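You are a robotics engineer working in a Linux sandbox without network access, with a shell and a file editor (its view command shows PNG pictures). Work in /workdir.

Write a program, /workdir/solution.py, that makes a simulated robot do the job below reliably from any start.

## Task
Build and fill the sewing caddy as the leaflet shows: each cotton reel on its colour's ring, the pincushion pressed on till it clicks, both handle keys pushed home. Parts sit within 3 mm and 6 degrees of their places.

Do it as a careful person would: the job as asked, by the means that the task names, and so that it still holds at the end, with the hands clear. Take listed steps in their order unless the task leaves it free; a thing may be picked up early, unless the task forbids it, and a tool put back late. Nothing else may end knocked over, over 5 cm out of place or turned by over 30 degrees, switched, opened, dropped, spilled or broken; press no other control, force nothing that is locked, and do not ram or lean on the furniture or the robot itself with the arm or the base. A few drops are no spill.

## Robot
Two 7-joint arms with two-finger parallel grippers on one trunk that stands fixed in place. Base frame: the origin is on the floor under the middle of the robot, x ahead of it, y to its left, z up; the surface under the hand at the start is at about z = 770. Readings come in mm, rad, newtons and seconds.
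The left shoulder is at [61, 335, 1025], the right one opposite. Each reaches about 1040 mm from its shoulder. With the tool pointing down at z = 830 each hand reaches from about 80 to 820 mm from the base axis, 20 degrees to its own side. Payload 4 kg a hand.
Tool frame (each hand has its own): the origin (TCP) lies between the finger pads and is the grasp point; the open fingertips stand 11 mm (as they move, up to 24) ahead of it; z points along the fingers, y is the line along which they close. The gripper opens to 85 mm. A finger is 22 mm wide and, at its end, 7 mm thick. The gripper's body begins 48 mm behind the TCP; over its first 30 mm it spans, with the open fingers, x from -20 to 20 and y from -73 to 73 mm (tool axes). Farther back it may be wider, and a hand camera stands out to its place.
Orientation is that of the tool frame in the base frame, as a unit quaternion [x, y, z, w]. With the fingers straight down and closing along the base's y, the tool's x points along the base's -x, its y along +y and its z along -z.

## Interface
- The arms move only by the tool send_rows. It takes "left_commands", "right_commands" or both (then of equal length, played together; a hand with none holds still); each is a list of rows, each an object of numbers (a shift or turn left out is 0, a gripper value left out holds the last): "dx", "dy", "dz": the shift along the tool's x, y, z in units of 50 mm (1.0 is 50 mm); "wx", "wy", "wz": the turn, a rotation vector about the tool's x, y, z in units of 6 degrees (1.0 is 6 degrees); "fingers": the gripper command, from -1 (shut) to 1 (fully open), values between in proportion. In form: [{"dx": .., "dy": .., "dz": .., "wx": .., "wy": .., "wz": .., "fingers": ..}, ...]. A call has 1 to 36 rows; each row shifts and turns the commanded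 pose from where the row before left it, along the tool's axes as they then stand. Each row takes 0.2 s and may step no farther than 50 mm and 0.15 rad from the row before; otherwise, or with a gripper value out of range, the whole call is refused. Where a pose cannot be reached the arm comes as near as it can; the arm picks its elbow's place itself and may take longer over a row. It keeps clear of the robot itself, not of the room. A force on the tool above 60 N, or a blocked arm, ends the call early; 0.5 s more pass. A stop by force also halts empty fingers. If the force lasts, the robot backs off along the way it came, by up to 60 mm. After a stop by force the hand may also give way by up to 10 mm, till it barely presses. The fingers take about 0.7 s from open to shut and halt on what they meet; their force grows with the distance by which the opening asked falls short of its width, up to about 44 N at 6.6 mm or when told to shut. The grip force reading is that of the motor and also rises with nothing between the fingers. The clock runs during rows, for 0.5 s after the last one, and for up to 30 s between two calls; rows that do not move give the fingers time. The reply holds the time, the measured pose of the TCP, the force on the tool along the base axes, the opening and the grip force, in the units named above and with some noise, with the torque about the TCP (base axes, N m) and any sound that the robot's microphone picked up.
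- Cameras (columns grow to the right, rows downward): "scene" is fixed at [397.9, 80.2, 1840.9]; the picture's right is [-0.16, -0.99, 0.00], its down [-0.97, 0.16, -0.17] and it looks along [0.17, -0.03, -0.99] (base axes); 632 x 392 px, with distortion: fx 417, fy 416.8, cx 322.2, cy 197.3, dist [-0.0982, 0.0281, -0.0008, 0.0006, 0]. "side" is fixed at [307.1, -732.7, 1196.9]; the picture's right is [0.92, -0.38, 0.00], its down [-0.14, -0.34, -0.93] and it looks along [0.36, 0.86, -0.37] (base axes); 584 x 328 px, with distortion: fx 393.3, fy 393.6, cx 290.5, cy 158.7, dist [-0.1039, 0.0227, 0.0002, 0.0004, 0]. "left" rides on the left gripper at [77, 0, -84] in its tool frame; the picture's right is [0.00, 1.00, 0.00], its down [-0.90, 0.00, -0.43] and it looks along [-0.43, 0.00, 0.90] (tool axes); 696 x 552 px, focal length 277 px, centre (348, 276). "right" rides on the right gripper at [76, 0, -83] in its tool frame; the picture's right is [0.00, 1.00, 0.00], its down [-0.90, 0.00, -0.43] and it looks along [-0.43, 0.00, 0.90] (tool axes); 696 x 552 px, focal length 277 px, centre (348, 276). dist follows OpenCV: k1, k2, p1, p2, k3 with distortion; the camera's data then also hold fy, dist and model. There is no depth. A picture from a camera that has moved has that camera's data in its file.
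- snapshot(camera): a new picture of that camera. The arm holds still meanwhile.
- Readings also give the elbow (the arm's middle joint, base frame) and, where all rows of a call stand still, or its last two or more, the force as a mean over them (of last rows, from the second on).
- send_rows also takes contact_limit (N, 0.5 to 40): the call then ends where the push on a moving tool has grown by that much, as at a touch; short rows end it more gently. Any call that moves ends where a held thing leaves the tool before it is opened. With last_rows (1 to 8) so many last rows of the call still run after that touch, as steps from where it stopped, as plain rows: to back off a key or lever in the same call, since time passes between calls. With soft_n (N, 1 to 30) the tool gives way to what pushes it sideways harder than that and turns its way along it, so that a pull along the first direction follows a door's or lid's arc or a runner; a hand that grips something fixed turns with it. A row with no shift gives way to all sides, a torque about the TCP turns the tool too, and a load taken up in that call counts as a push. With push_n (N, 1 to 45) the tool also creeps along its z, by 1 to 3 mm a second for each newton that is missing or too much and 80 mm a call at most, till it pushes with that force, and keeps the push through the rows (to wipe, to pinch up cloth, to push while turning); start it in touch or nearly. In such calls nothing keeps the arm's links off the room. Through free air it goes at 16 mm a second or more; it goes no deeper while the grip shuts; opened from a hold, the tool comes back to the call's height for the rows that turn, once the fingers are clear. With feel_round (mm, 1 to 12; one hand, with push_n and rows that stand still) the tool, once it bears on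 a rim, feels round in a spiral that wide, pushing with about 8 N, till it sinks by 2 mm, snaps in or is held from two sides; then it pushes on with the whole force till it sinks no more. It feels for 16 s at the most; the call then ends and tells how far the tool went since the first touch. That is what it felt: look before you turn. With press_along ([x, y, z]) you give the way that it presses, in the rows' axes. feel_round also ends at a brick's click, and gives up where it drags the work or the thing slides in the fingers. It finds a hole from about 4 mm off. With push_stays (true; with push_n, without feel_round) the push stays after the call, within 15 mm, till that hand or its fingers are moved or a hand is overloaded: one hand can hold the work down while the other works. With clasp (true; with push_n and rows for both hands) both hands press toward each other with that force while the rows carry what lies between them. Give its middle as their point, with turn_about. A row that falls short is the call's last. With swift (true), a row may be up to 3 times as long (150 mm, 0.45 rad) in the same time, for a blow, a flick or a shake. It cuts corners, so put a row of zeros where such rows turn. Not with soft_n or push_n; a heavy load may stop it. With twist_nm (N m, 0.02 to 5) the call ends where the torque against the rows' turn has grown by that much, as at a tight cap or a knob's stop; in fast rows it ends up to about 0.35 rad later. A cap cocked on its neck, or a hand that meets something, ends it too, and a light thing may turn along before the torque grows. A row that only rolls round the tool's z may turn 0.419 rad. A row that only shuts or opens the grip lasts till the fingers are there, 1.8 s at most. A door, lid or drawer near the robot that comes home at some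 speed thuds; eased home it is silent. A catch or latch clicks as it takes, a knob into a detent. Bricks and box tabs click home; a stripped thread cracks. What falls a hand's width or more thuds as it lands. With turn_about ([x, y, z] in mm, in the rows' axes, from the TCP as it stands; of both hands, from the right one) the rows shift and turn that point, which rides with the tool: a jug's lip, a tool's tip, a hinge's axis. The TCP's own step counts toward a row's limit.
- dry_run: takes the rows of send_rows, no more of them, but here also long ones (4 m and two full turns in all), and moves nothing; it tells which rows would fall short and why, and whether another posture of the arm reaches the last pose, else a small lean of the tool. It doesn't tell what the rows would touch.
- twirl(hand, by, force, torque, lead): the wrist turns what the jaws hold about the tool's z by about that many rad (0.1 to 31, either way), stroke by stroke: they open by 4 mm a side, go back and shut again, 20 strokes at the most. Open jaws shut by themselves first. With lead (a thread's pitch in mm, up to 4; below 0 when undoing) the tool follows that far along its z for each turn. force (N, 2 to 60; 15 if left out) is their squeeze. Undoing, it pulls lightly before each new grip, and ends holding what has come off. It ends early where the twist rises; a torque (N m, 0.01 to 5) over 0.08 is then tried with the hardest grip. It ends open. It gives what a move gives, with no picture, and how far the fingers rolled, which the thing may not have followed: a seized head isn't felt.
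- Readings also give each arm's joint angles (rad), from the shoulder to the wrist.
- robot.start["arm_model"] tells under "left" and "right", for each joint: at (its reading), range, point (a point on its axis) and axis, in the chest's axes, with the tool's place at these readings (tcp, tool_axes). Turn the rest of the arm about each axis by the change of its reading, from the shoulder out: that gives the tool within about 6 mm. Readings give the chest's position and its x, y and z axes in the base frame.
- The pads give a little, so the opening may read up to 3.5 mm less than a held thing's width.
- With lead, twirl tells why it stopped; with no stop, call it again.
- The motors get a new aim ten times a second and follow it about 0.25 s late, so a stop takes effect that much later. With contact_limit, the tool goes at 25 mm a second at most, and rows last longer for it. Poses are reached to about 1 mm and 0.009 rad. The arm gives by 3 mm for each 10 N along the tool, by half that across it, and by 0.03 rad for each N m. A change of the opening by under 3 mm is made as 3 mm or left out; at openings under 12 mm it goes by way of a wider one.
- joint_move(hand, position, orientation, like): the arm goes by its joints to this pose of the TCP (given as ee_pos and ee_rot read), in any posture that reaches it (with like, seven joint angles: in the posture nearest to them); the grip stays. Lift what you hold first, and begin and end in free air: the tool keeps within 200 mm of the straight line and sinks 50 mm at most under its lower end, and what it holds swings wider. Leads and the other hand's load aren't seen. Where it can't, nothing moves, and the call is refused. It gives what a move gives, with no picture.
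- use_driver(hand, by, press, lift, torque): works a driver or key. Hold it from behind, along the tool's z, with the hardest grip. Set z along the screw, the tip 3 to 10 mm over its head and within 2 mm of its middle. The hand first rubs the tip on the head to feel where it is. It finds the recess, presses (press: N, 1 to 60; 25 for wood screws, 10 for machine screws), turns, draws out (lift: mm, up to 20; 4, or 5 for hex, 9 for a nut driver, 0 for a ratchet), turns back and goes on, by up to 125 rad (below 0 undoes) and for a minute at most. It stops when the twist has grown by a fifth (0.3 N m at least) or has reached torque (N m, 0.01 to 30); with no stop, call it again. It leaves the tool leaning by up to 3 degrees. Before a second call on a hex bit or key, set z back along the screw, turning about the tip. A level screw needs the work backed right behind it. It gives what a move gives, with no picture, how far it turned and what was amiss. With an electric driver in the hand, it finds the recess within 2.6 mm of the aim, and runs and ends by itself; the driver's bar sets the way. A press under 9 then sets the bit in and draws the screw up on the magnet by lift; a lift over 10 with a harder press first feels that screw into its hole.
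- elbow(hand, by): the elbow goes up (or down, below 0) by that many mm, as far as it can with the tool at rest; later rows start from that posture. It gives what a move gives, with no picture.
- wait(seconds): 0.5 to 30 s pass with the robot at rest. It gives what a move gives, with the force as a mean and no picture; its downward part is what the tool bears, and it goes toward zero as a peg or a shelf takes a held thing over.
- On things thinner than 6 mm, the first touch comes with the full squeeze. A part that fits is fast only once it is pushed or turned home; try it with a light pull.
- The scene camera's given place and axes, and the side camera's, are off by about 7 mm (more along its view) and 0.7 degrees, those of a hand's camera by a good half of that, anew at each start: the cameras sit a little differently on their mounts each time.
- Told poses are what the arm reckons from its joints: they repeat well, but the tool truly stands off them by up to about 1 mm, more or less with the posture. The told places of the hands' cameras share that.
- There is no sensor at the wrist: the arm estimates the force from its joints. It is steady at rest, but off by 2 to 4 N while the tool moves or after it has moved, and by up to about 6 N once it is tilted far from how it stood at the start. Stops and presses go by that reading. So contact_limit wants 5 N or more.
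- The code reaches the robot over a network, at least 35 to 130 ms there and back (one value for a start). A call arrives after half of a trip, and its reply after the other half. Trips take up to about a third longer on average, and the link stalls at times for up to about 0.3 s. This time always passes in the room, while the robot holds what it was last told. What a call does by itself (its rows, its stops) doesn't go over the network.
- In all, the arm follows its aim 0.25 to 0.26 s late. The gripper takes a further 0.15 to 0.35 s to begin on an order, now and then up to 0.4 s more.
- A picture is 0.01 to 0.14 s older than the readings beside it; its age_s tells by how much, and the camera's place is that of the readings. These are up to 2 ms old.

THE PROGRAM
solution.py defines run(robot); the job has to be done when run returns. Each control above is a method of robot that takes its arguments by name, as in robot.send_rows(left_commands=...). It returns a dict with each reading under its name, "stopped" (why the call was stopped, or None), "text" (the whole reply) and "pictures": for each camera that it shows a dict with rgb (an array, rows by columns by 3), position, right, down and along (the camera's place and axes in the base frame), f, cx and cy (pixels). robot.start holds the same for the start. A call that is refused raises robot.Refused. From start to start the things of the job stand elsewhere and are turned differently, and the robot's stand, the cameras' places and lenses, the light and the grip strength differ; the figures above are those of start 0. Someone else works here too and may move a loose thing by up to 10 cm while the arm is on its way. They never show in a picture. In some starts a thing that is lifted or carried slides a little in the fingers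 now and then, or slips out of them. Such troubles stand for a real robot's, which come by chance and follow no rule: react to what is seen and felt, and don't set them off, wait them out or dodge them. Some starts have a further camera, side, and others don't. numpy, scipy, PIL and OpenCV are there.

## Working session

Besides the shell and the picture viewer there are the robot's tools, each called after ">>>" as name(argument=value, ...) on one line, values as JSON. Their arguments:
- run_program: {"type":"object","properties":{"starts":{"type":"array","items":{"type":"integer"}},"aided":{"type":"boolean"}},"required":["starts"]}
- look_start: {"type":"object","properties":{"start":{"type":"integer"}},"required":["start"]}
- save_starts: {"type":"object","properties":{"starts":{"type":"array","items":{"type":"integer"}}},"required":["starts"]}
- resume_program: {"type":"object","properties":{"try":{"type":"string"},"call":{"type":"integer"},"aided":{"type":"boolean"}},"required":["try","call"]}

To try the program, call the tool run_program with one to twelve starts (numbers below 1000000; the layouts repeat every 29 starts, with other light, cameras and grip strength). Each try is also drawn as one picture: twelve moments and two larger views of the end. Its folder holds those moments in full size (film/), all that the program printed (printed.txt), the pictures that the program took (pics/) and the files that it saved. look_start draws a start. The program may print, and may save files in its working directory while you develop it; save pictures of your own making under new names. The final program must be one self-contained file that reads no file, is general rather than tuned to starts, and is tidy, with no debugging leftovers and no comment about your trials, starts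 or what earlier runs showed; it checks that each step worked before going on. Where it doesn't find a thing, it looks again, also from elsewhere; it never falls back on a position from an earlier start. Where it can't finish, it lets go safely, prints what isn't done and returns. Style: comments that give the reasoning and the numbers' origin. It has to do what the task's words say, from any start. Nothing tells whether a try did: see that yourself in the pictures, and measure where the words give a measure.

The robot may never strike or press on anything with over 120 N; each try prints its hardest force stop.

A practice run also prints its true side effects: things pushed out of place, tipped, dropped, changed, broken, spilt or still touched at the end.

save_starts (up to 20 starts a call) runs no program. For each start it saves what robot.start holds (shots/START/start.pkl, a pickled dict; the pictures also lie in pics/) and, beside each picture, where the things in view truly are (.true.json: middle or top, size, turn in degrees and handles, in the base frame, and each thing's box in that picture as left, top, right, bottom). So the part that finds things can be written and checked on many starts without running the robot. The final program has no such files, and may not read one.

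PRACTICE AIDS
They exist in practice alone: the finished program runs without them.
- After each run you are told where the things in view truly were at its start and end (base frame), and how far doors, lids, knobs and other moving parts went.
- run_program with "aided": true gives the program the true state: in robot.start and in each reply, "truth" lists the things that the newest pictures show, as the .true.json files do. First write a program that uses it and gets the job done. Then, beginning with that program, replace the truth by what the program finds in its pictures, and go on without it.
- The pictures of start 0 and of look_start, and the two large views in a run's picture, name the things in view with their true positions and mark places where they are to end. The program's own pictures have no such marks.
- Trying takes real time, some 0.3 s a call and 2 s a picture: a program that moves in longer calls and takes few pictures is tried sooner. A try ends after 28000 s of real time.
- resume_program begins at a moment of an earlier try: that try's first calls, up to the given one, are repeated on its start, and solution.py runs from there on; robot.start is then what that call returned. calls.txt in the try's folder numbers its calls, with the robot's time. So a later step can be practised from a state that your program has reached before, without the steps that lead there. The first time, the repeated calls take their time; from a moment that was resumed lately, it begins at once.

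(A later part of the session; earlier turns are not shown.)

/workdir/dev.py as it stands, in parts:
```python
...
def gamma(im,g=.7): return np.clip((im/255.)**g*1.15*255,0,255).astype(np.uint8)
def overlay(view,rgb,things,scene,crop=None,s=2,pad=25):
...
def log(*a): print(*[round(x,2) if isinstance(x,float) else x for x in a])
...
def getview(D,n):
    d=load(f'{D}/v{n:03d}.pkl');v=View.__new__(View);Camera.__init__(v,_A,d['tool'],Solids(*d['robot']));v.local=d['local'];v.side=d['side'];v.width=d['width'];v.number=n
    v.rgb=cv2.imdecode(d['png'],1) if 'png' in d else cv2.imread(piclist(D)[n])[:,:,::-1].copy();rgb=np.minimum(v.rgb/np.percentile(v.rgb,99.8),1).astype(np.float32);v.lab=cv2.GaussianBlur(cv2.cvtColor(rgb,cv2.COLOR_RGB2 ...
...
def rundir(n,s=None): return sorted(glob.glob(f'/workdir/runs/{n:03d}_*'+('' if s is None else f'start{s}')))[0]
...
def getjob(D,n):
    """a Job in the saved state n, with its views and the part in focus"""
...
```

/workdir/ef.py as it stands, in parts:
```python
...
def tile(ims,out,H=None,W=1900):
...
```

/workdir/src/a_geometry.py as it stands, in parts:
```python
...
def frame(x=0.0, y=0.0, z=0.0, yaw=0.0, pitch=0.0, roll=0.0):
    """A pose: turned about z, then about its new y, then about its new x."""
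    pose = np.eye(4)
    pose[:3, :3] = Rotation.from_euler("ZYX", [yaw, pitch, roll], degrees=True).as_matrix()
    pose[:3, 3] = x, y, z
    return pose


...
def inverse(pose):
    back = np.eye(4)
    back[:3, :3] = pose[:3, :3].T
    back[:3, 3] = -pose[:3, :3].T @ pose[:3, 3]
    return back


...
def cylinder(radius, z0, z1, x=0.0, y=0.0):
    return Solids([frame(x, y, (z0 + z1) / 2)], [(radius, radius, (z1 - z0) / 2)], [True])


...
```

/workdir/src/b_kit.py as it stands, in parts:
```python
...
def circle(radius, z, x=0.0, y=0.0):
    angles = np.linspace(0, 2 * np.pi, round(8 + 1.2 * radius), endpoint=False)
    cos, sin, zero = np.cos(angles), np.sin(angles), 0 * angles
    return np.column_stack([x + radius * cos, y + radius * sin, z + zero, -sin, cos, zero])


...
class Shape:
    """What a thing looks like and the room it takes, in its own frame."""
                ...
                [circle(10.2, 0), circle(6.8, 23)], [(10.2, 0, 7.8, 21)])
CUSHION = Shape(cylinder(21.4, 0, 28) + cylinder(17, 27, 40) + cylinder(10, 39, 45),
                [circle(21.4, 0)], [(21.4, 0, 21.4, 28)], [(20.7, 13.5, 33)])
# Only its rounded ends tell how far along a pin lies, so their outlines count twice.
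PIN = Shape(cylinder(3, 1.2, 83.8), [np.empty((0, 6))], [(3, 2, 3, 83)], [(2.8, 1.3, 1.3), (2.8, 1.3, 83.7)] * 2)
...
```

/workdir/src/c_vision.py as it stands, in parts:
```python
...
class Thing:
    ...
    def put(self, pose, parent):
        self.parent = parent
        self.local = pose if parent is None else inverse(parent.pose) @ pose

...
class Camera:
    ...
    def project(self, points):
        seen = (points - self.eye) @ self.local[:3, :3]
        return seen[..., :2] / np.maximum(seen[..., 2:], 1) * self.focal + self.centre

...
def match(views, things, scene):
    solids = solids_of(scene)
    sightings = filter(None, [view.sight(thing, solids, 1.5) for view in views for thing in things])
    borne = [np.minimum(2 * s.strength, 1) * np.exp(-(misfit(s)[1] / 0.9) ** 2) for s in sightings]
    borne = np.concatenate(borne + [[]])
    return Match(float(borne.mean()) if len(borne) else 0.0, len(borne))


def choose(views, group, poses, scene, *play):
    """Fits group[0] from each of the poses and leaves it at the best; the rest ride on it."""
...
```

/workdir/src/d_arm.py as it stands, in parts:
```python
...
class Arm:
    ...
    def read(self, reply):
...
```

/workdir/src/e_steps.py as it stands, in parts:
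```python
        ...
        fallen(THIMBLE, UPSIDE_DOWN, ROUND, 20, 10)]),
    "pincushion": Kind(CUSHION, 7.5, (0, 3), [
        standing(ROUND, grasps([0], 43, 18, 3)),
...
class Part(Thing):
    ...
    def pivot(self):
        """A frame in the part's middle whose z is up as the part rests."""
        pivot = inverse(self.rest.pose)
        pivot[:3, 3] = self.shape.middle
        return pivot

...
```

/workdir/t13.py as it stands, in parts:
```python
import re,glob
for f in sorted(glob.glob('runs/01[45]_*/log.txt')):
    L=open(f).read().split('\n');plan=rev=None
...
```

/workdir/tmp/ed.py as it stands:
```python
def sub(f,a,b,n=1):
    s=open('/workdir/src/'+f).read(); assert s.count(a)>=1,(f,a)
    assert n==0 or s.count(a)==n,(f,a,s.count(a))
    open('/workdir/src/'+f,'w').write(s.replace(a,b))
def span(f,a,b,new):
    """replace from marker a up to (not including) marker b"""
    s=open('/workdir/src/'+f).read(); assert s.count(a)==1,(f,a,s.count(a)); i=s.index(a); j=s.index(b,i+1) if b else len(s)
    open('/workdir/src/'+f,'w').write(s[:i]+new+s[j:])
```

```bash
cd /workdir; W=100 ./R 15 34 369 380 | grep view; cat > v4.py <<'E'
# v4.py RUN START x y z views... : crops round a point
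from dev import *
D=rundir(int(sys.argv[1]),int(sys.argv[2]));P=np.array(sys.argv[3:6],float);ims=[]
for n in sys.argv[6:]:
    v=getview(D,int(n));u=np.clip(v.project(P),60,v.size-60).astype(int)
    im=cv2.resize(gamma(v.rgb[u[1]-60:u[1]+60,u[0]-60:u[0]+60,::-1]),None,fx=3.5,fy=3.5,interpolation=cv2.INTER_CUBIC);ims.append(im)
tile(ims,'tmp/o.png',W=1300)
E
n=$(./R 15 34 369 380 | grep view | awk '{print $2}' | tr '\n' ' '); python v4.py 15 34 473 172 813 $n
```

```text
 view 66 left
 view 67 left
 view 68 left
```

View /workdir/tmp/o.png

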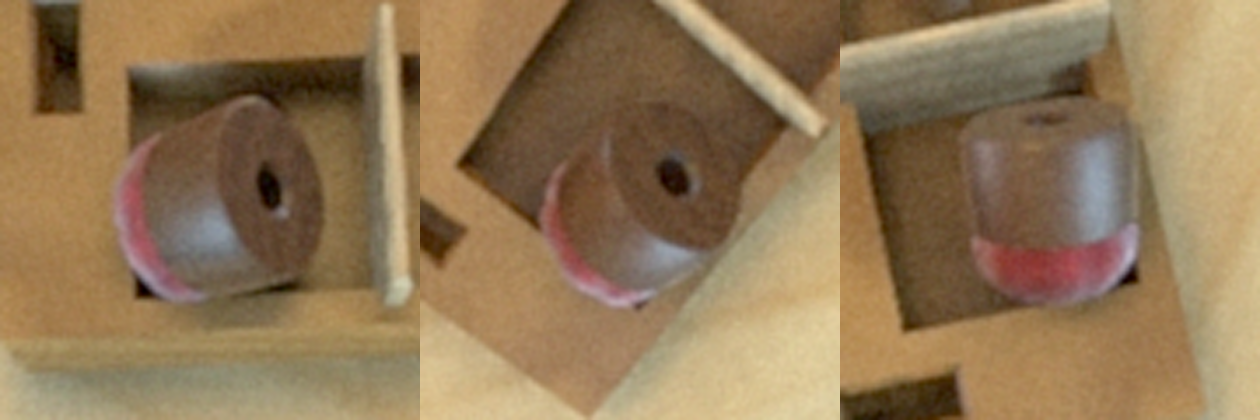

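```bash
cd /workdir; cat > t14.py <<'E'
import dev
from dev import *
dev.log=lambda *a:None
def variants():
    S=CUSHION.solids
    yield 'old',CUSHION
    for r in (4,4.7,5.5):
        yield f'bore{r}',Shape(S,[circle(21.4,0),circle(r,0)],[(21.4,0,21.4,28)],[(20.7,13.5,33)])
    for z in (26,28,30,32):
        yield f'rim{z}',Shape(S,[circle(21.4,0),circle(4.7,0),circle(21.4,z)],[(21.4,0,21.4,z)],[(20.7,13.5,33)])
    for d in ((21.4,13.5,31),(21.4,16,29),(20,14,31),(21,17,28),(21,11,35)):
        yield f'dome{d}',Shape(S,[circle(21.4,0),circle(4.7,0),circle(21.4,28)],[(21.4,0,21.4,28)],[d])
cases=[]
j,V,p=getjob(rundir(15,34),66);p.rest=p.kind.rests[1];p.put(frame(473.25,172.44,813.76,118.58,39.09,2.16)@inverse(p.pivot()),None);p.known=True;cases.append((j,V,p,p.pose))
for s,pat in ((41,'SPOT pincushion 6.2|SPOT pincushion 10.1|review pincushion 0.76'),(42,'SPOT pincushion [4-9]|SPOT pincushion 1|review pincushion'),(33,'SPOT pincushion [4-9]|SPOT pincushion 1')):
    import re
    L=open(rundir(15,s)+'/log.txt').read().split('\n');views=[]
    for l in L:
        if l.startswith('   view'): views.append(int(l.split()[1]))
        if re.match(pat,l):
            for n in views[::-1]:
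                try: j,V,p=getjob(rundir(15,s),n);break
                except FileNotFoundError: pass
            if p.name=='pincushion': p.known=True;cases.append((j,V,p,p.pose))
for name,sh in variants():
    out=[]
    for j,V,p,pose in cases:
        p.shape=sh;out.append(choose(V,[p],[pose],j.things,2,3,p.pivot()))
    print(name,out,'%.2f'%np.mean([o.score for o in out]))
ims=[]
for j,V,p,pose in cases[:3]+cases[-1:]:
    p.shape=dict(variants())['rim28'];choose(V,[p],[pose],j.things,2,3,p.pivot());ims+=[overlay(v,v.rgb,[p],j.things,s=4,pad=10) for v in V]
tile(ims,'tmp/o.png',W=1500)
E
python t14.py
```

```text
old [0.45/217, 0.54/186, 0.62/206, 0.77/70, 0.59/40, 0.72/33, 0.46/201, 0.73/66, 0.72/73, 0.71/115] 0.63
bore4 [0.42/254, 0.45/225, 0.59/209, 0.77/70, 0.59/40, 0.72/33, 0.51/210, 0.73/66, 0.72/73, 0.71/115] 0.62
bore4.7 [0.44/260, 0.44/228, 0.60/206, 0.77/70, 0.59/40, 0.72/33, 0.49/210, 0.73/66, 0.72/73, 0.71/115] 0.62
bore5.5 [0.45/262, 0.44/231, 0.61/211, 0.77/70, 0.59/40, 0.72/33, 0.48/213, 0.73/66, 0.72/73, 0.71/115] 0.62
rim26 [0.45/302, 0.47/273, 0.59/249, 0.77/86, 0.61/64, 0.70/52, 0.44/230, 0.71/81, 0.66/89, 0.72/156] 0.61
rim28 [0.42/311, 0.44/277, 0.51/266, 0.74/96, 0.62/67, 0.66/66, 0.44/270, 0.69/89, 0.65/97, 0.69/177] 0.58
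rim30 [0.45/309, 0.43/273, 0.51/266, 0.71/100, 0.57/75, 0.65/68, 0.43/271, 0.67/89, 0.61/97, 0.71/179] 0.57
rim32 [0.46/316, 0.41/277, 0.52/275, 0.71/107, 0.59/67, 0.65/67, 0.43/278, 0.63/91, 0.67/100, 0.71/191] 0.58
dome(21.4, 13.5, 31) [0.47/310, 0.45/283, 0.60/248, 0.71/97, 0.61/68, 0.64/67, 0.45/246, 0.77/80, 0.67/88, 0.71/175] 0.61
dome(21.4, 16, 29) [0.47/308, 0.47/286, 0.61/242, 0.75/95, 0.62/68, 0.59/73, 0.49/231, 0.79/78, 0.73/80, 0.75/190] 0.63
dome(20, 14, 31) [0.47/294, 0.47/257, 0.60/239, 0.69/92, 0.63/73, 0.59/77, 0.51/218, 0.76/76, 0.66/78, 0.74/187] 0.61
dome(21, 17, 28) [0.47/292, 0.48/266, 0.62/237, 0.80/79, 0.58/72, 0.63/71, 0.53/206, 0.80/73, 0.74/74, 0.79/169] 0.64
dome(21, 11, 35) [0.38/310, 0.45/283, 0.49/275, 0.70/97, 0.61/67, 0.64/67, 0.41/257, 0.60/97, 0.55/97, 0.69/177] 0.55
```

View /workdir/tmp/o.png

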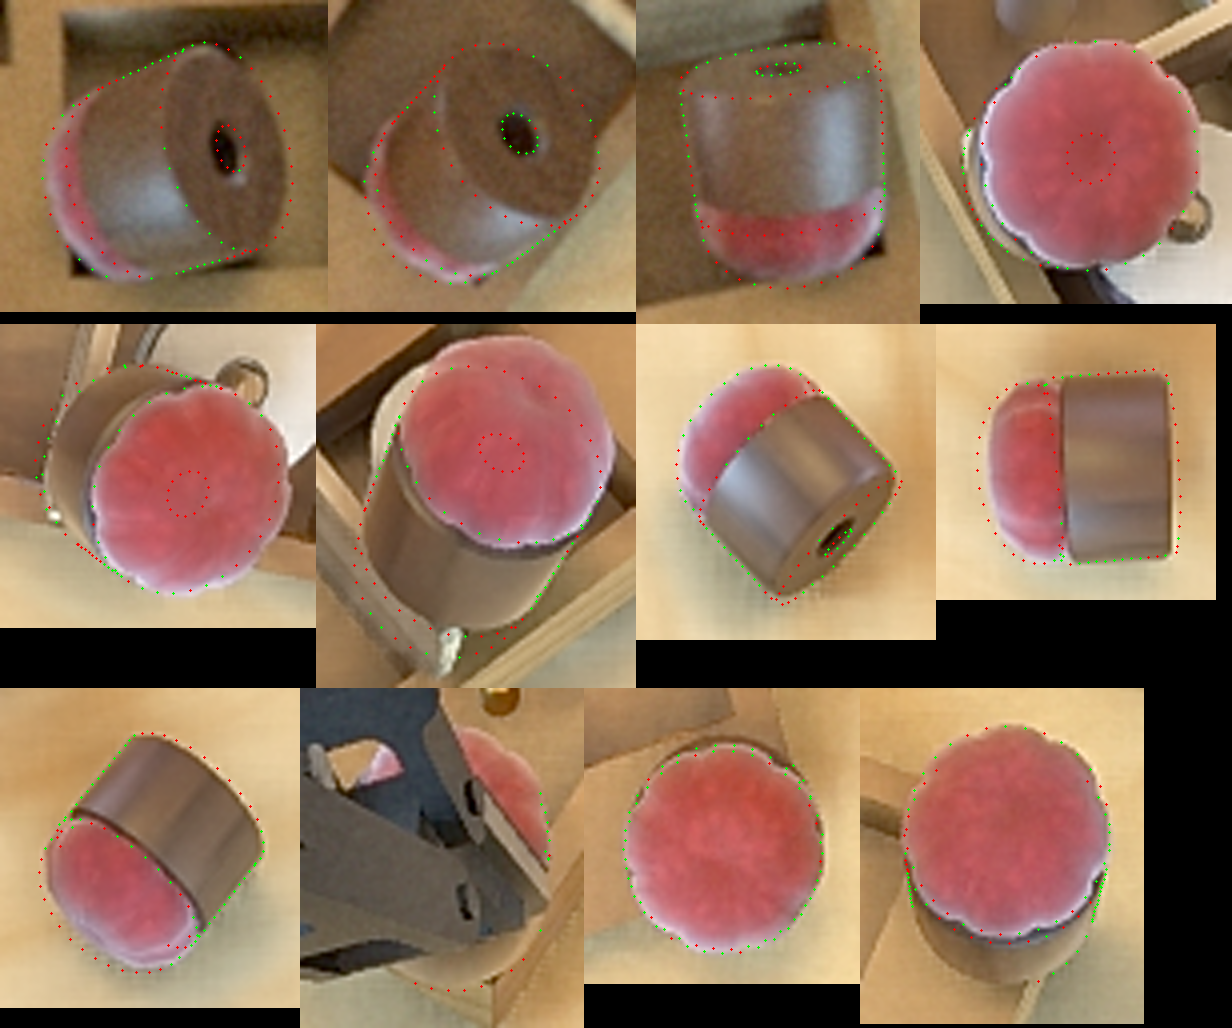

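```bash
cd /workdir; cat > t14.py <<'E'
import dev,re
from dev import *
from scipy.optimize import minimize
dev.log=lambda *a:None
def make(x):
    r,h,dr,dh,dz,c,b=x
    return Shape(cylinder(r,0,h)+cylinder(dr-3,h-1,dz+.55*dh)+cylinder(10,dz,dz+.87*dh),[circle(r-c,0),circle(r,h),circle(b,0)],[(r,c,r,h)],[(dr,dh,dz)])
cases=[]
j,V,p=getjob(rundir(15,34),66);p.rest=p.kind.rests[1];p.put(frame(473.25,172.44,813.76,118.58,39.09,2.16)@inverse(p.pivot()),None);p.known=True;cases.append((j,V,p,p.pose))
for s in (41,42,33,44,1):
    pat='SPOT pincushion 1|line_up pincushion'+('|review pincushion 0.[6-9]' if s in (41,) else '')
    L=open(rundir(15,s)+'/log.txt').read().split('\n');views=[]
    for l in L:
        if l.startswith('   view'): views.append(int(l.split()[1]))
        if re.match(pat,l):
            for n in views[::-1]:
                try: j,V,p=getjob(rundir(15,s),n);break
                except FileNotFoundError: pass
            if p.name=='pincushion': p.known=True;p.put(p.pose,None);cases.append((j,V,p,p.pose))
def f(x,show=False):
    sh=make(x);out=[]
    for j,V,p,pose in cases:
        p.shape=sh;out.append(choose(V,[p],[pose],j.things,2,3,p.pivot()))
    if show: print(np.round(x,1),out)
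    return -np.mean([o.score for o in out])
x=np.array([21.4,27,20.3,15,28.5,.7,4.5]);best=f(x,True)
for step in (1,.5):
  for it in range(2):
    for k in range(7):
        for d in (step,-step):
            y=x.copy();y[k]+=d*(.5 if k in (0,2,5,6) else 1.5);v=f(y)
            if v<best: best,x=v,y;break
print(f(x,True))
ims=[]
for j,V,p,pose in cases[:5]: ims+=[overlay(v,v.rgb,[p],j.things,s=4,pad=10) for v in V]
tile(ims,'tmp/o.png',W=1500)
E
time python t14.py
```

```text
[21.4 27.  20.3 15.  28.5  0.7  4.5] [0.44/294, 0.69/207, 0.66/66, 0.64/77, 0.50/50, 0.40/85, 0.41/95, 0.41/82, 0.41/82, 0.59/239, 0.68/68, 0.72/75, 0.57/99, 0.50/107, 0.72/150, 0.53/105, 0.58/92, 0.61/92]
[21.4 24.  21.3 14.2 30.   1.   4.5] [0.57/303, 0.61/225, 0.75/68, 0.65/77, 0.50/46, 0.42/84, 0.43/96, 0.45/82, 0.44/83, 0.74/249, 0.78/77, 0.78/77, 0.67/95, 0.59/100, 0.74/153, 0.69/107, 0.67/95, 0.57/79]
-0.6126783834630055
real	0m22.020s
user	0m21.735s
sys	0m0.405s
```

View /workdir/tmp/o.png

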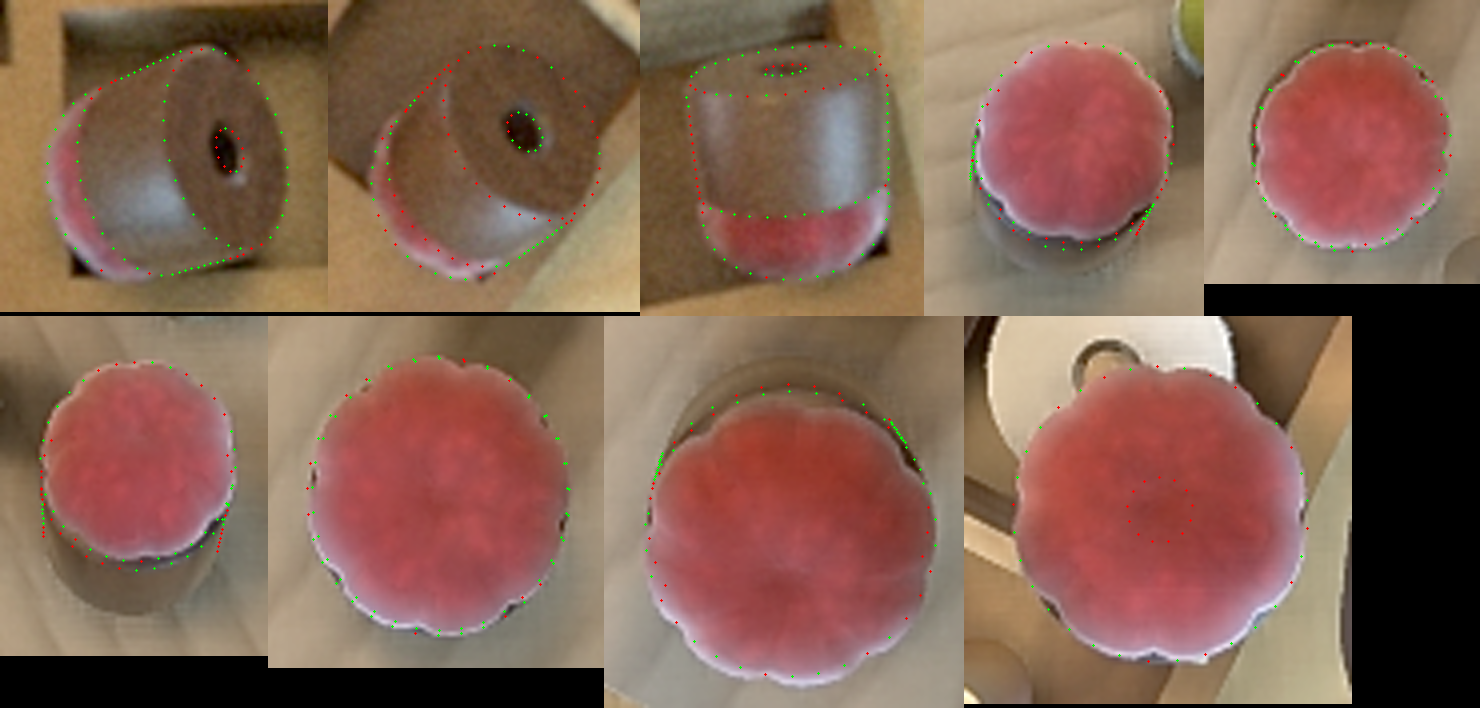

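```bash
cd /workdir; sed -i 's/return Shape(cylinder(r,0,h)+/return Shape(cylinder(r,c,h)+cylinder(r-2,0,2)+/; s/circle(r-c,0)/circle(r,c)/; s/x=np.array(\[21.4,27,20.3,15,28.5,.7,4.5\])/x=np.array([21.4,24,21,14.2,30,1,4.5])/; s/cases\[:5\]/cases[:1]+cases[4:6]+cases[-4:]/' t14.py; python t14.py
```

```text
[21.4 24.  21.  14.2 30.   1.   4.5] [0.54/287, 0.62/264, 0.73/67, 0.65/76, 0.56/62, 0.40/82, 0.44/91, 0.38/85, 0.37/85, 0.68/249, 0.81/92, 0.75/89, 0.61/111, 0.58/131, 0.75/187, 0.60/135, 0.56/119, 0.60/129]
[21.4 22.5 21.  14.2 30.   1.   4.2] [0.51/295, 0.61/265, 0.77/67, 0.66/71, 0.57/63, 0.41/81, 0.42/88, 0.40/84, 0.37/86, 0.60/268, 0.82/91, 0.75/88, 0.54/112, 0.61/130, 0.75/184, 0.64/135, 0.65/119, 0.60/132]
-0.5929860117973514
```

View /workdir/tmp/o.png

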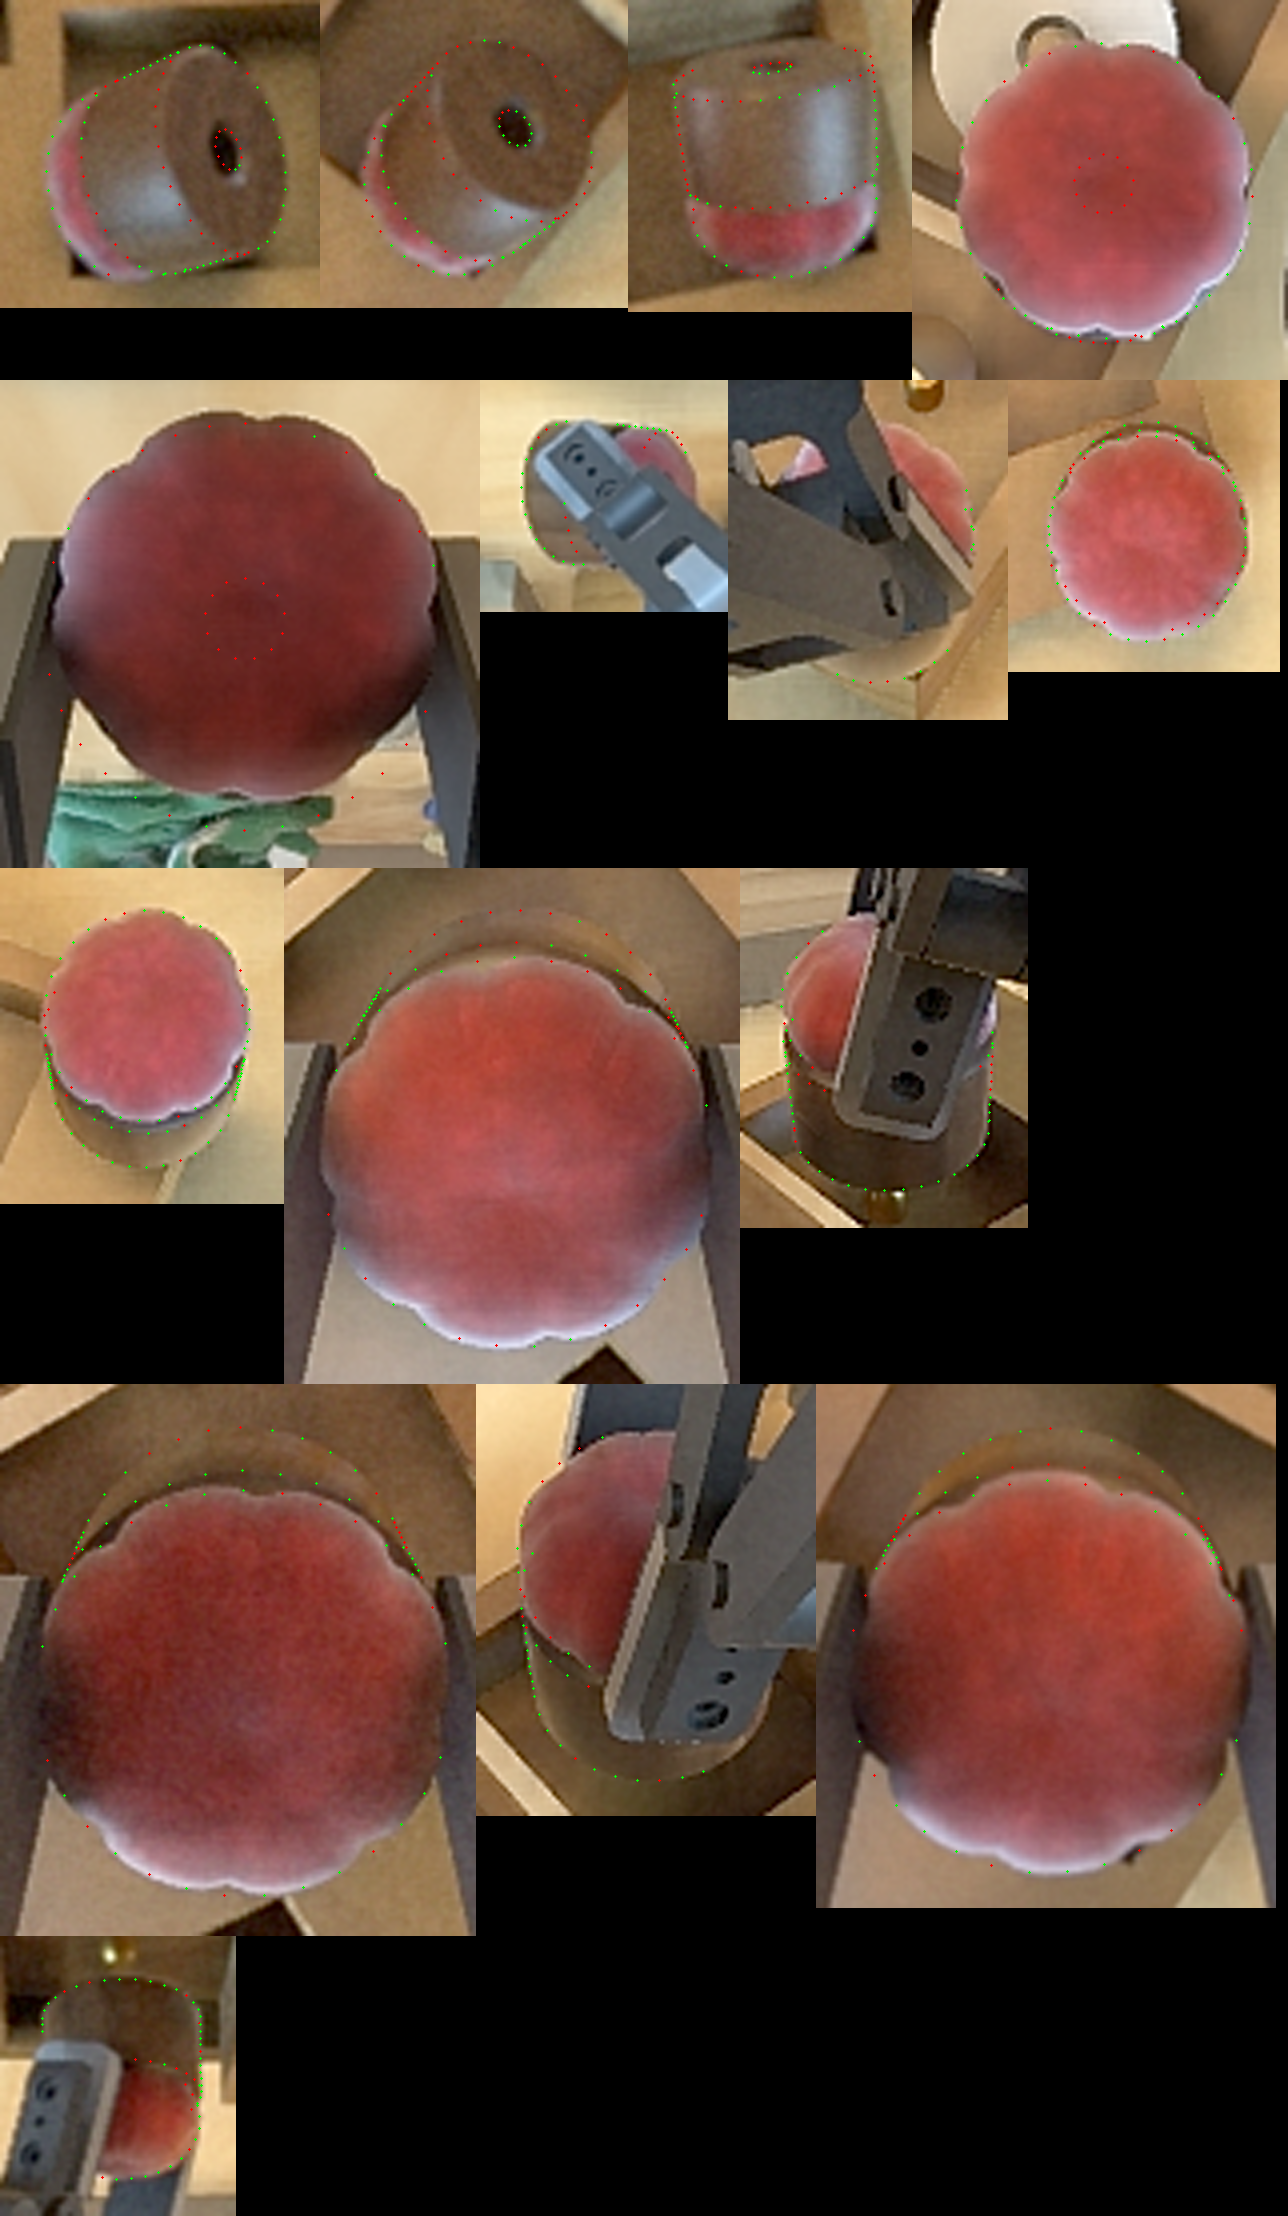

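```bash
cd /workdir/tmp; cat > e3.py <<'E'
from ed import *
span('b_kit.py','CUSHION = Shape(','# Only its rounded','''CUSHION = Shape(cylinder(19.5, 0, 2) + cylinder(21.4, 0.8, 24.5) + cylinder(18, 24, 38) + cylinder(10, 37, 43.5),
                [circle(21.4, 0.8), circle(21.4, 24.5), circle(4.4, 0)], [(21.4, 0.8, 21.4, 24.5)], [(21, 14.2, 30)])
''')
E
python e3.py; cd ..; for s in 43 1 34; do W=150 ./L 15 $s 'no hand can|^blocker|SPOT (reel|handle|key) ([4-9]|[1-9][0-9])' | head -14; done
```

```text
710:SPOT reel 18.2 0.74/278 (727.92 -299.73 784.10 | 93.16 0.00 -0.00) 1 None
712:TROUBLE no hand can take the reel as it lies call 458
724:SPOT reel 19.8 0.78/259 (727.84 -299.82 784.16 | 93.36 0.00 -0.00) 1 None
788:SPOT reel 14.2 0.65/236 (612.36 -365.05 818.46 | -0.73 -0.06 0.06) 0 None
886:TROUBLE no hand can take the reel as it lies call 573
899:SPOT reel 20.0 0.78/257 (727.76 -299.97 784.40 | 93.16 -0.02 -0.00) 1 None
901:TROUBLE no hand can take the reel as it lies call 582
1010:TROUBLE no hand can take the handle bar as it lies call 648
1034:TROUBLE no hand can take the handle bar as it lies call 656
1059:TROUBLE no hand can take the handle bar as it lies call 664
625:SPOT reel 10.9 0.56/240 (606.73 -270.66 820.24 | -73.77 -0.59 -1.23) 0 reel rack
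838:SPOT reel 8.8 0.61/107 (644.98 -153.44 816.14 | 7.73 -0.01 -0.02) 0 None
918:SPOT reel 9.7 0.55/214 (642.02 -154.35 817.79 | 7.78 -0.01 -0.02) 0 None
957:SPOT reel 17.6 0.75/243 (457.75 136.44 821.39 | 168.28 0.00 0.00) 1 None
959:TROUBLE no hand can take the reel as it lies call 605
977:SPOT reel 18.1 0.74/246 (457.69 136.46 820.69 | 168.42 0.00 -0.00) 1 None
1011:TROUBLE no hand can take the reel as it lies call 634
1031:SPOT reel 18.1 0.75/244 (457.79 136.40 820.90 | -11.72 -0.01 0.00) 1 None
1033:TROUBLE no hand can take the reel as it lies call 642
986:SPOT reel 14.6 0.69/245 (625.86 -165.66 820.18 | -13.94 89.24 -176.60) 1 None
1268:TROUBLE no hand can take the reel as it lies call 740
1313:SPOT reel 11.7 0.66/172 (625.93 -166.01 820.31 | 9.66 -0.04 -0.01) 0 None
1677:SPOT key 17.3 0.74/271 (544.78 346.29 776.80 | 128.40 -1.94 2.43) 2 None
1679:TROUBLE no hand can take the key as it lies call 967
1696:SPOT key 18.0 0.72/273 (544.77 346.36 777.91 | 128.68 0.01 0.00) 2 None
1726:SPOT key 17.5 0.70/281 (587.23 528.31 803.62 | -10.56 -0.01 -0.00) 0 None
1774:TROUBLE no hand can take the key as it lies call 1028
1798:SPOT key 17.6 0.70/301 (544.31 346.57 778.05 | 128.89 -4.65 -0.26) 2 None
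1800:TROUBLE no hand can take the key as it lies call 1036
```

```bash
cd /workdir; cat > v5.py <<'E'
# v5.py RUN START LINE ... : the first view of the look that ends before that log line, round the part
import dev
from dev import *
ims=[];a=list(map(int,sys.argv[1:]))
for r,s,line in zip(a[::3],a[1::3],a[2::3]):
    L=open(rundir(r,s)+'/log.txt').read().split('\n')[:line]
    for n in [int(l.split()[1]) for l in L if l.startswith('   view')][::-1]:
        try: j,V,p=getjob(rundir(r,s),n);break
        except FileNotFoundError: pass
    print(r,s,'state',n,p.name);v=V[1 if len(V)>1 else 0];p.known=True
    im=overlay(v,v.rgb,[p],j.things,s=2,pad=60);ims.append(im)
tile(ims,'tmp/o.png',W=1500)
E
python v5.py 15 43 710 15 43 1010 15 1 957 15 34 1677 15 34 986 15 42 1506
```

```text
15 43 state 121 reel
15 43 state 173 handle bar
15 1 state 176 reel
15 34 state 305 key
15 34 state 198 reel
15 42 state 155 reel
```

View /workdir/tmp/o.png

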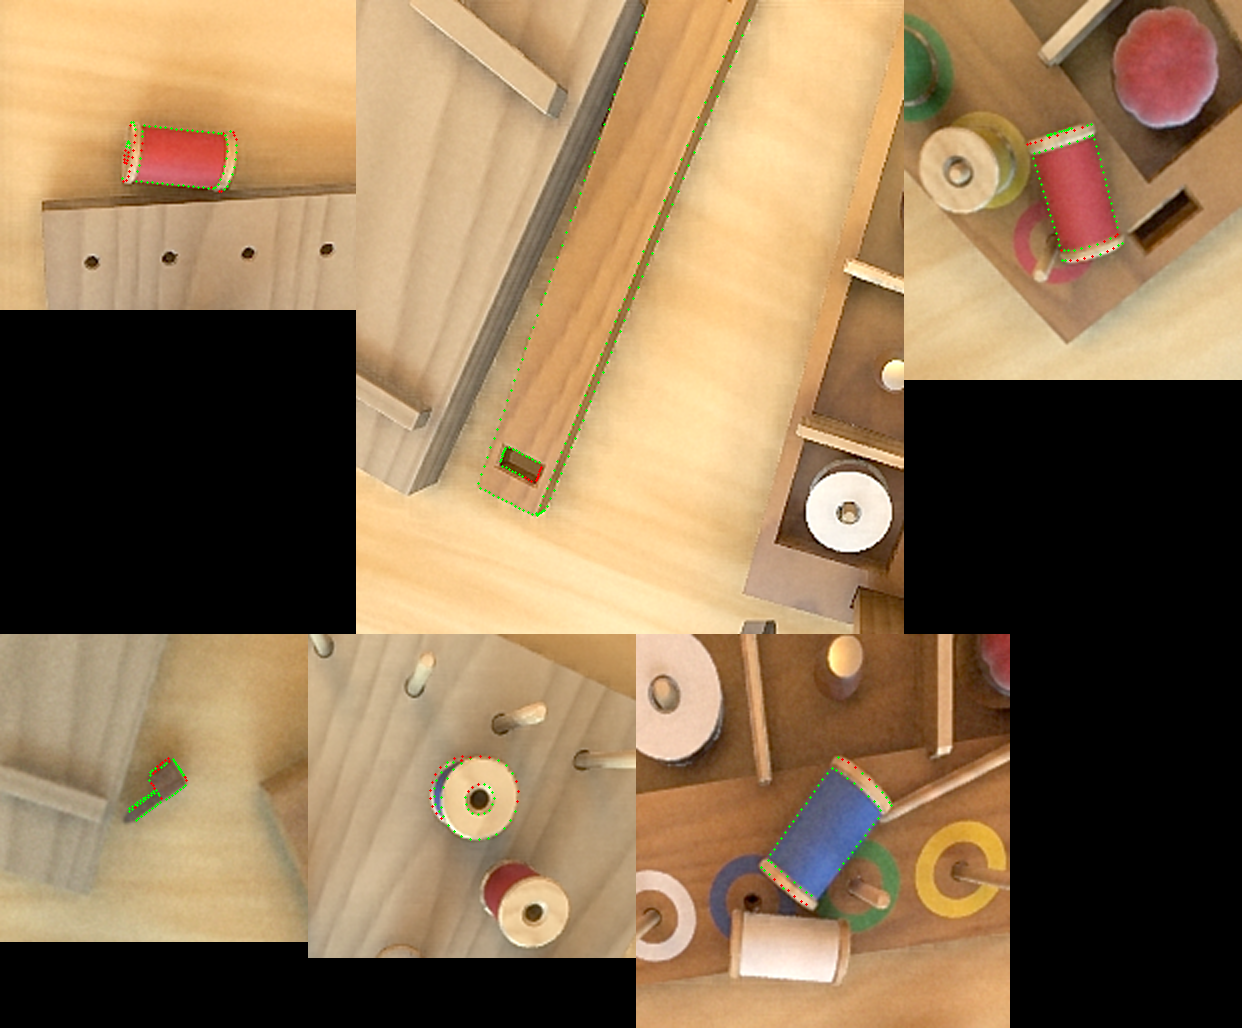

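```bash
cd /workdir; n=$(./L 15 43 'divider slipped' | cut -d: -f1 | tr '\n' ' '); echo $n; for k in $n; do W=150 ./R 15 43 $((k-7)) $k | sed -e 's/room.*\] t/t/' | grep -v '^ view'; echo; done | tail -38; W=140 ./L 15 42 'key' | sed -n '1,24p'
```

```text
64 122 181 247
 . 41 l 1 [673.3 290.7 832.4] F [ 1.3 -1.2 0.6] w 4.8 34.6 t 67.2 92 
GRIP divider 4.8 [ 0.72 -0.09 -0.06]
 . 42 l 5 [673.2 290.4 858. ] err [-0.1 -0.3 0.6] 0.16 F [ 0.1 -1.8 -0.2] w 4.8 34.6 t 68.8 95 
DROPPING divider 9
 . 43 l 13 [708.3 64. 891.7] err [-16.4 114.3 23.7] 23.87 F [ 1.3 -1.7 -1. ] w 12.8 0.1 t 72.0 100 
 . 44 l 1 [708.4 64. 891.8] F [ 1.2 -1.7 -1.1] w 0.0 29.9 t 73.2 101 
 . 45 l 1 [708.4 64. 891.8] F [ 1.3 -1.7 -1. ] w 12.0 0.1 t 74.4 103 
TROUBLE the divider slipped out of the left hand call 45

 . 80 l 1 c8 [435.4 140. 791.8] err [-0.3 -0.2 0.2] 0.33 F [ 2.3 -1.6 -1. ] w 83.2 0.1 t 141.1 202 
 . 81 l 9 c6 [435.6 140.1 785.6] err [-0.1 -0.1 2.2] 0.36 F [ 1.1 -1. 4.2] w 83.6 0.6 t 143.5 204 
 . 82 l 1 [435.6 140. 787.7] err [ 0. -0.1 -2. ] 0.43 F [ 2.1 -1.3 -0.4] w 83.2 0.1 t 144.3 204 
 . 83 l 1 [436.7 140.5 789.1] F [2.5 0.2 3.7] w 72.8 36.6 t 146.0 207 
GRIP divider 72.8 [ 0.98 0.3 -0.48]
 . 84 l 5 [435.9 140.3 812.5] err [-0.8 -0.2 -1.6] 0.00 F [ 2.5 -0.8 -1.8] w 62.0 0.0 t 147.6 209 ['s
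 . 85 l 1 [435.8 140.3 812.5] F [ 2.5 -0.8 -1.9] w 80.4 0.1 t 149.0 210 
TROUBLE the divider slipped out of the left hand call 85

 . 112 l 9 c6 [431.9 139.6 785.4] err [0.5 0.1 1.9] 0.19 F [-0.6 -0.6 3.3] w 83.6 0.8 t 205.7 292 
 . 113 l 1 [432.2 140. 787.2] err [ 0.3 0.4 -2.5] 0.11 F [ 0.1 -0.7 -1.4] w 83.6 0.1 t 206.4 293 
 . 114 l 1 [432.5 139.6 789. ] F [ 1.4 -0.9 1.8] w 72.8 36.9 t 208.3 295 
GRIP divider 72.8 [ 1.08 0.09 -0.79]
 . 115 l 5 [432. 139.9 813.3] err [-0.5 0.3 -0.7] 0.16 F [-0.1 0.3 -2.1] w 72.8 36.3 t 209.9 298 
 . 116 l 19 [687.5 -41.3 876.7] err [-22.6 17.8 23.1] 7.66 F [-1.3 -1.4 0.2] w 20.4 1.1 t 213.8 304 [
 . 117 l 1 [687.5 -41.1 876.7] F [-0.6 -1.3 0.5] w 80.0 0.1 t 215.6 305 
TROUBLE the divider slipped out of the left hand call 117

 . 157 l 1 c8 [661.1 231.2 832.4] err [ 0.1 -0.8 0.3] 0.36 F [ 1.2 -1. -1. ] w 14.8 0.1 t 292.6 419 
 . 158 l 1 [661.1 231.6 831.9] F [ 1.1 0.2 -0.8] w 5.2 34.5 t 293.8 420 
GRIP divider 5.2 [ 0.1 -0.37 -0.21]
DROPPING divider 3
 . 159 l 7 [661.3 231.3 857.1] err [ 0.2 -0.3 0.2] 0.23 F [ 0.7 -1.7 -0.3] w 12.8 0.0 t 295.8 423 
 . 160 l 1 [661.3 231.3 857. ] F [ 0.8 -1.6 -0.3] w 0.0 30.1 t 297.0 424 
 . 161 l 1 [661.3 231.3 857. ] F [ 0.8 -1.6 -0.3] w 12.0 0.0 t 298.1 426 
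TROUBLE the divider slipped out of the left hand call 161

2250:===== key
2251:plan key left tilt 5 w 16 cost 8.5 head -2 
2255:review key 0.80/80 (-9.97 -104.17 0.00 | 89.95 0.01 -0.00)
2259:review key 0.76/103 (-9.91 -104.23 -0.06 | 89.94 -0.00 -0.00)
2263:GRIP key 16.0 [0.53 0.1  0.26]
2270:line_up key base (638.90 -7.59 806.80 | 71.78 0.19 0.01) [0.87/225, 0.81/193] held (0.07 -0.09 -0.17 | 0.42 -0.04 -0.03) [0.79/64, 0.46
2284:CHECK key [0.70/65, 0.62/64] (-14.36 0.45 -0.62 | -0.33 -0.37 -0.49)
2300:CHECK key [0.62/58, 0.73/79] (-0.22 -0.01 0.23 | 0.30 -0.39 0.17)
2301:===== key
2302:plan key left tilt 5 w 16 cost 9.9 head -2 
2306:review key 0.82/80 (-69.99 -104.11 -0.04 | 90.15 0.01 0.01)
2310:review key 0.77/104 (-70.02 -105.04 -0.09 | 89.99 -0.01 0.01)
2314:GRIP key 16.0 [ 0.51 -0.3   0.46]
2323:line_up key base (637.74 -6.28 806.72 | 71.73 -0.17 0.13) [0.79/186, 0.83/376] held (-0.77 1.32 -0.26 | -4.82 0.08 -0.09) [0.79/64, 0.6
2328:TROUBLE the key slipped out of the left hand call 1589
2335:   spot key 0.48/301 8.3 gap 1.3 0  None (521.12 17.49 778.77 | 2.36 -0.01 0.00)
2336:   spot key 0.44/292 6.6 gap 0.1 0  None (521.48 13.68 777.56 | -10.80 -0.01 -0.01)
2337:   spot key 0.46/292 7.5 gap 0.6 0  None (509.45 3.93 778.09 | -90.36 -0.01 0.01)
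2338:   spot key 0.58/306 12.1 gap 1.0 0 lean None (520.79 18.16 780.64 | 2.08 -4.76 3.97)
2339:   spot key 0.67/307 16.1 gap 0.1 2  None (521.51 15.76 778.07 | -2.36 -0.02 -0.03)
2340:   spot key 0.67/307 16.3 gap 0.1 2  None (521.52 15.75 778.06 | -2.48 -0.00 -0.04)
2341:   spot key 0.74/298 18.4 gap 0.6 2 lean None (521.49 15.94 779.02 | -3.15 1.81 -4.01)
2342:SPOT key 18.4 0.74/298 (521.49 15.94 779.02 | -3.15 1.81 -4.01) 2 None
2343:plan key left tilt 8 w 15 cost 3.4 head -3 RELAY
```

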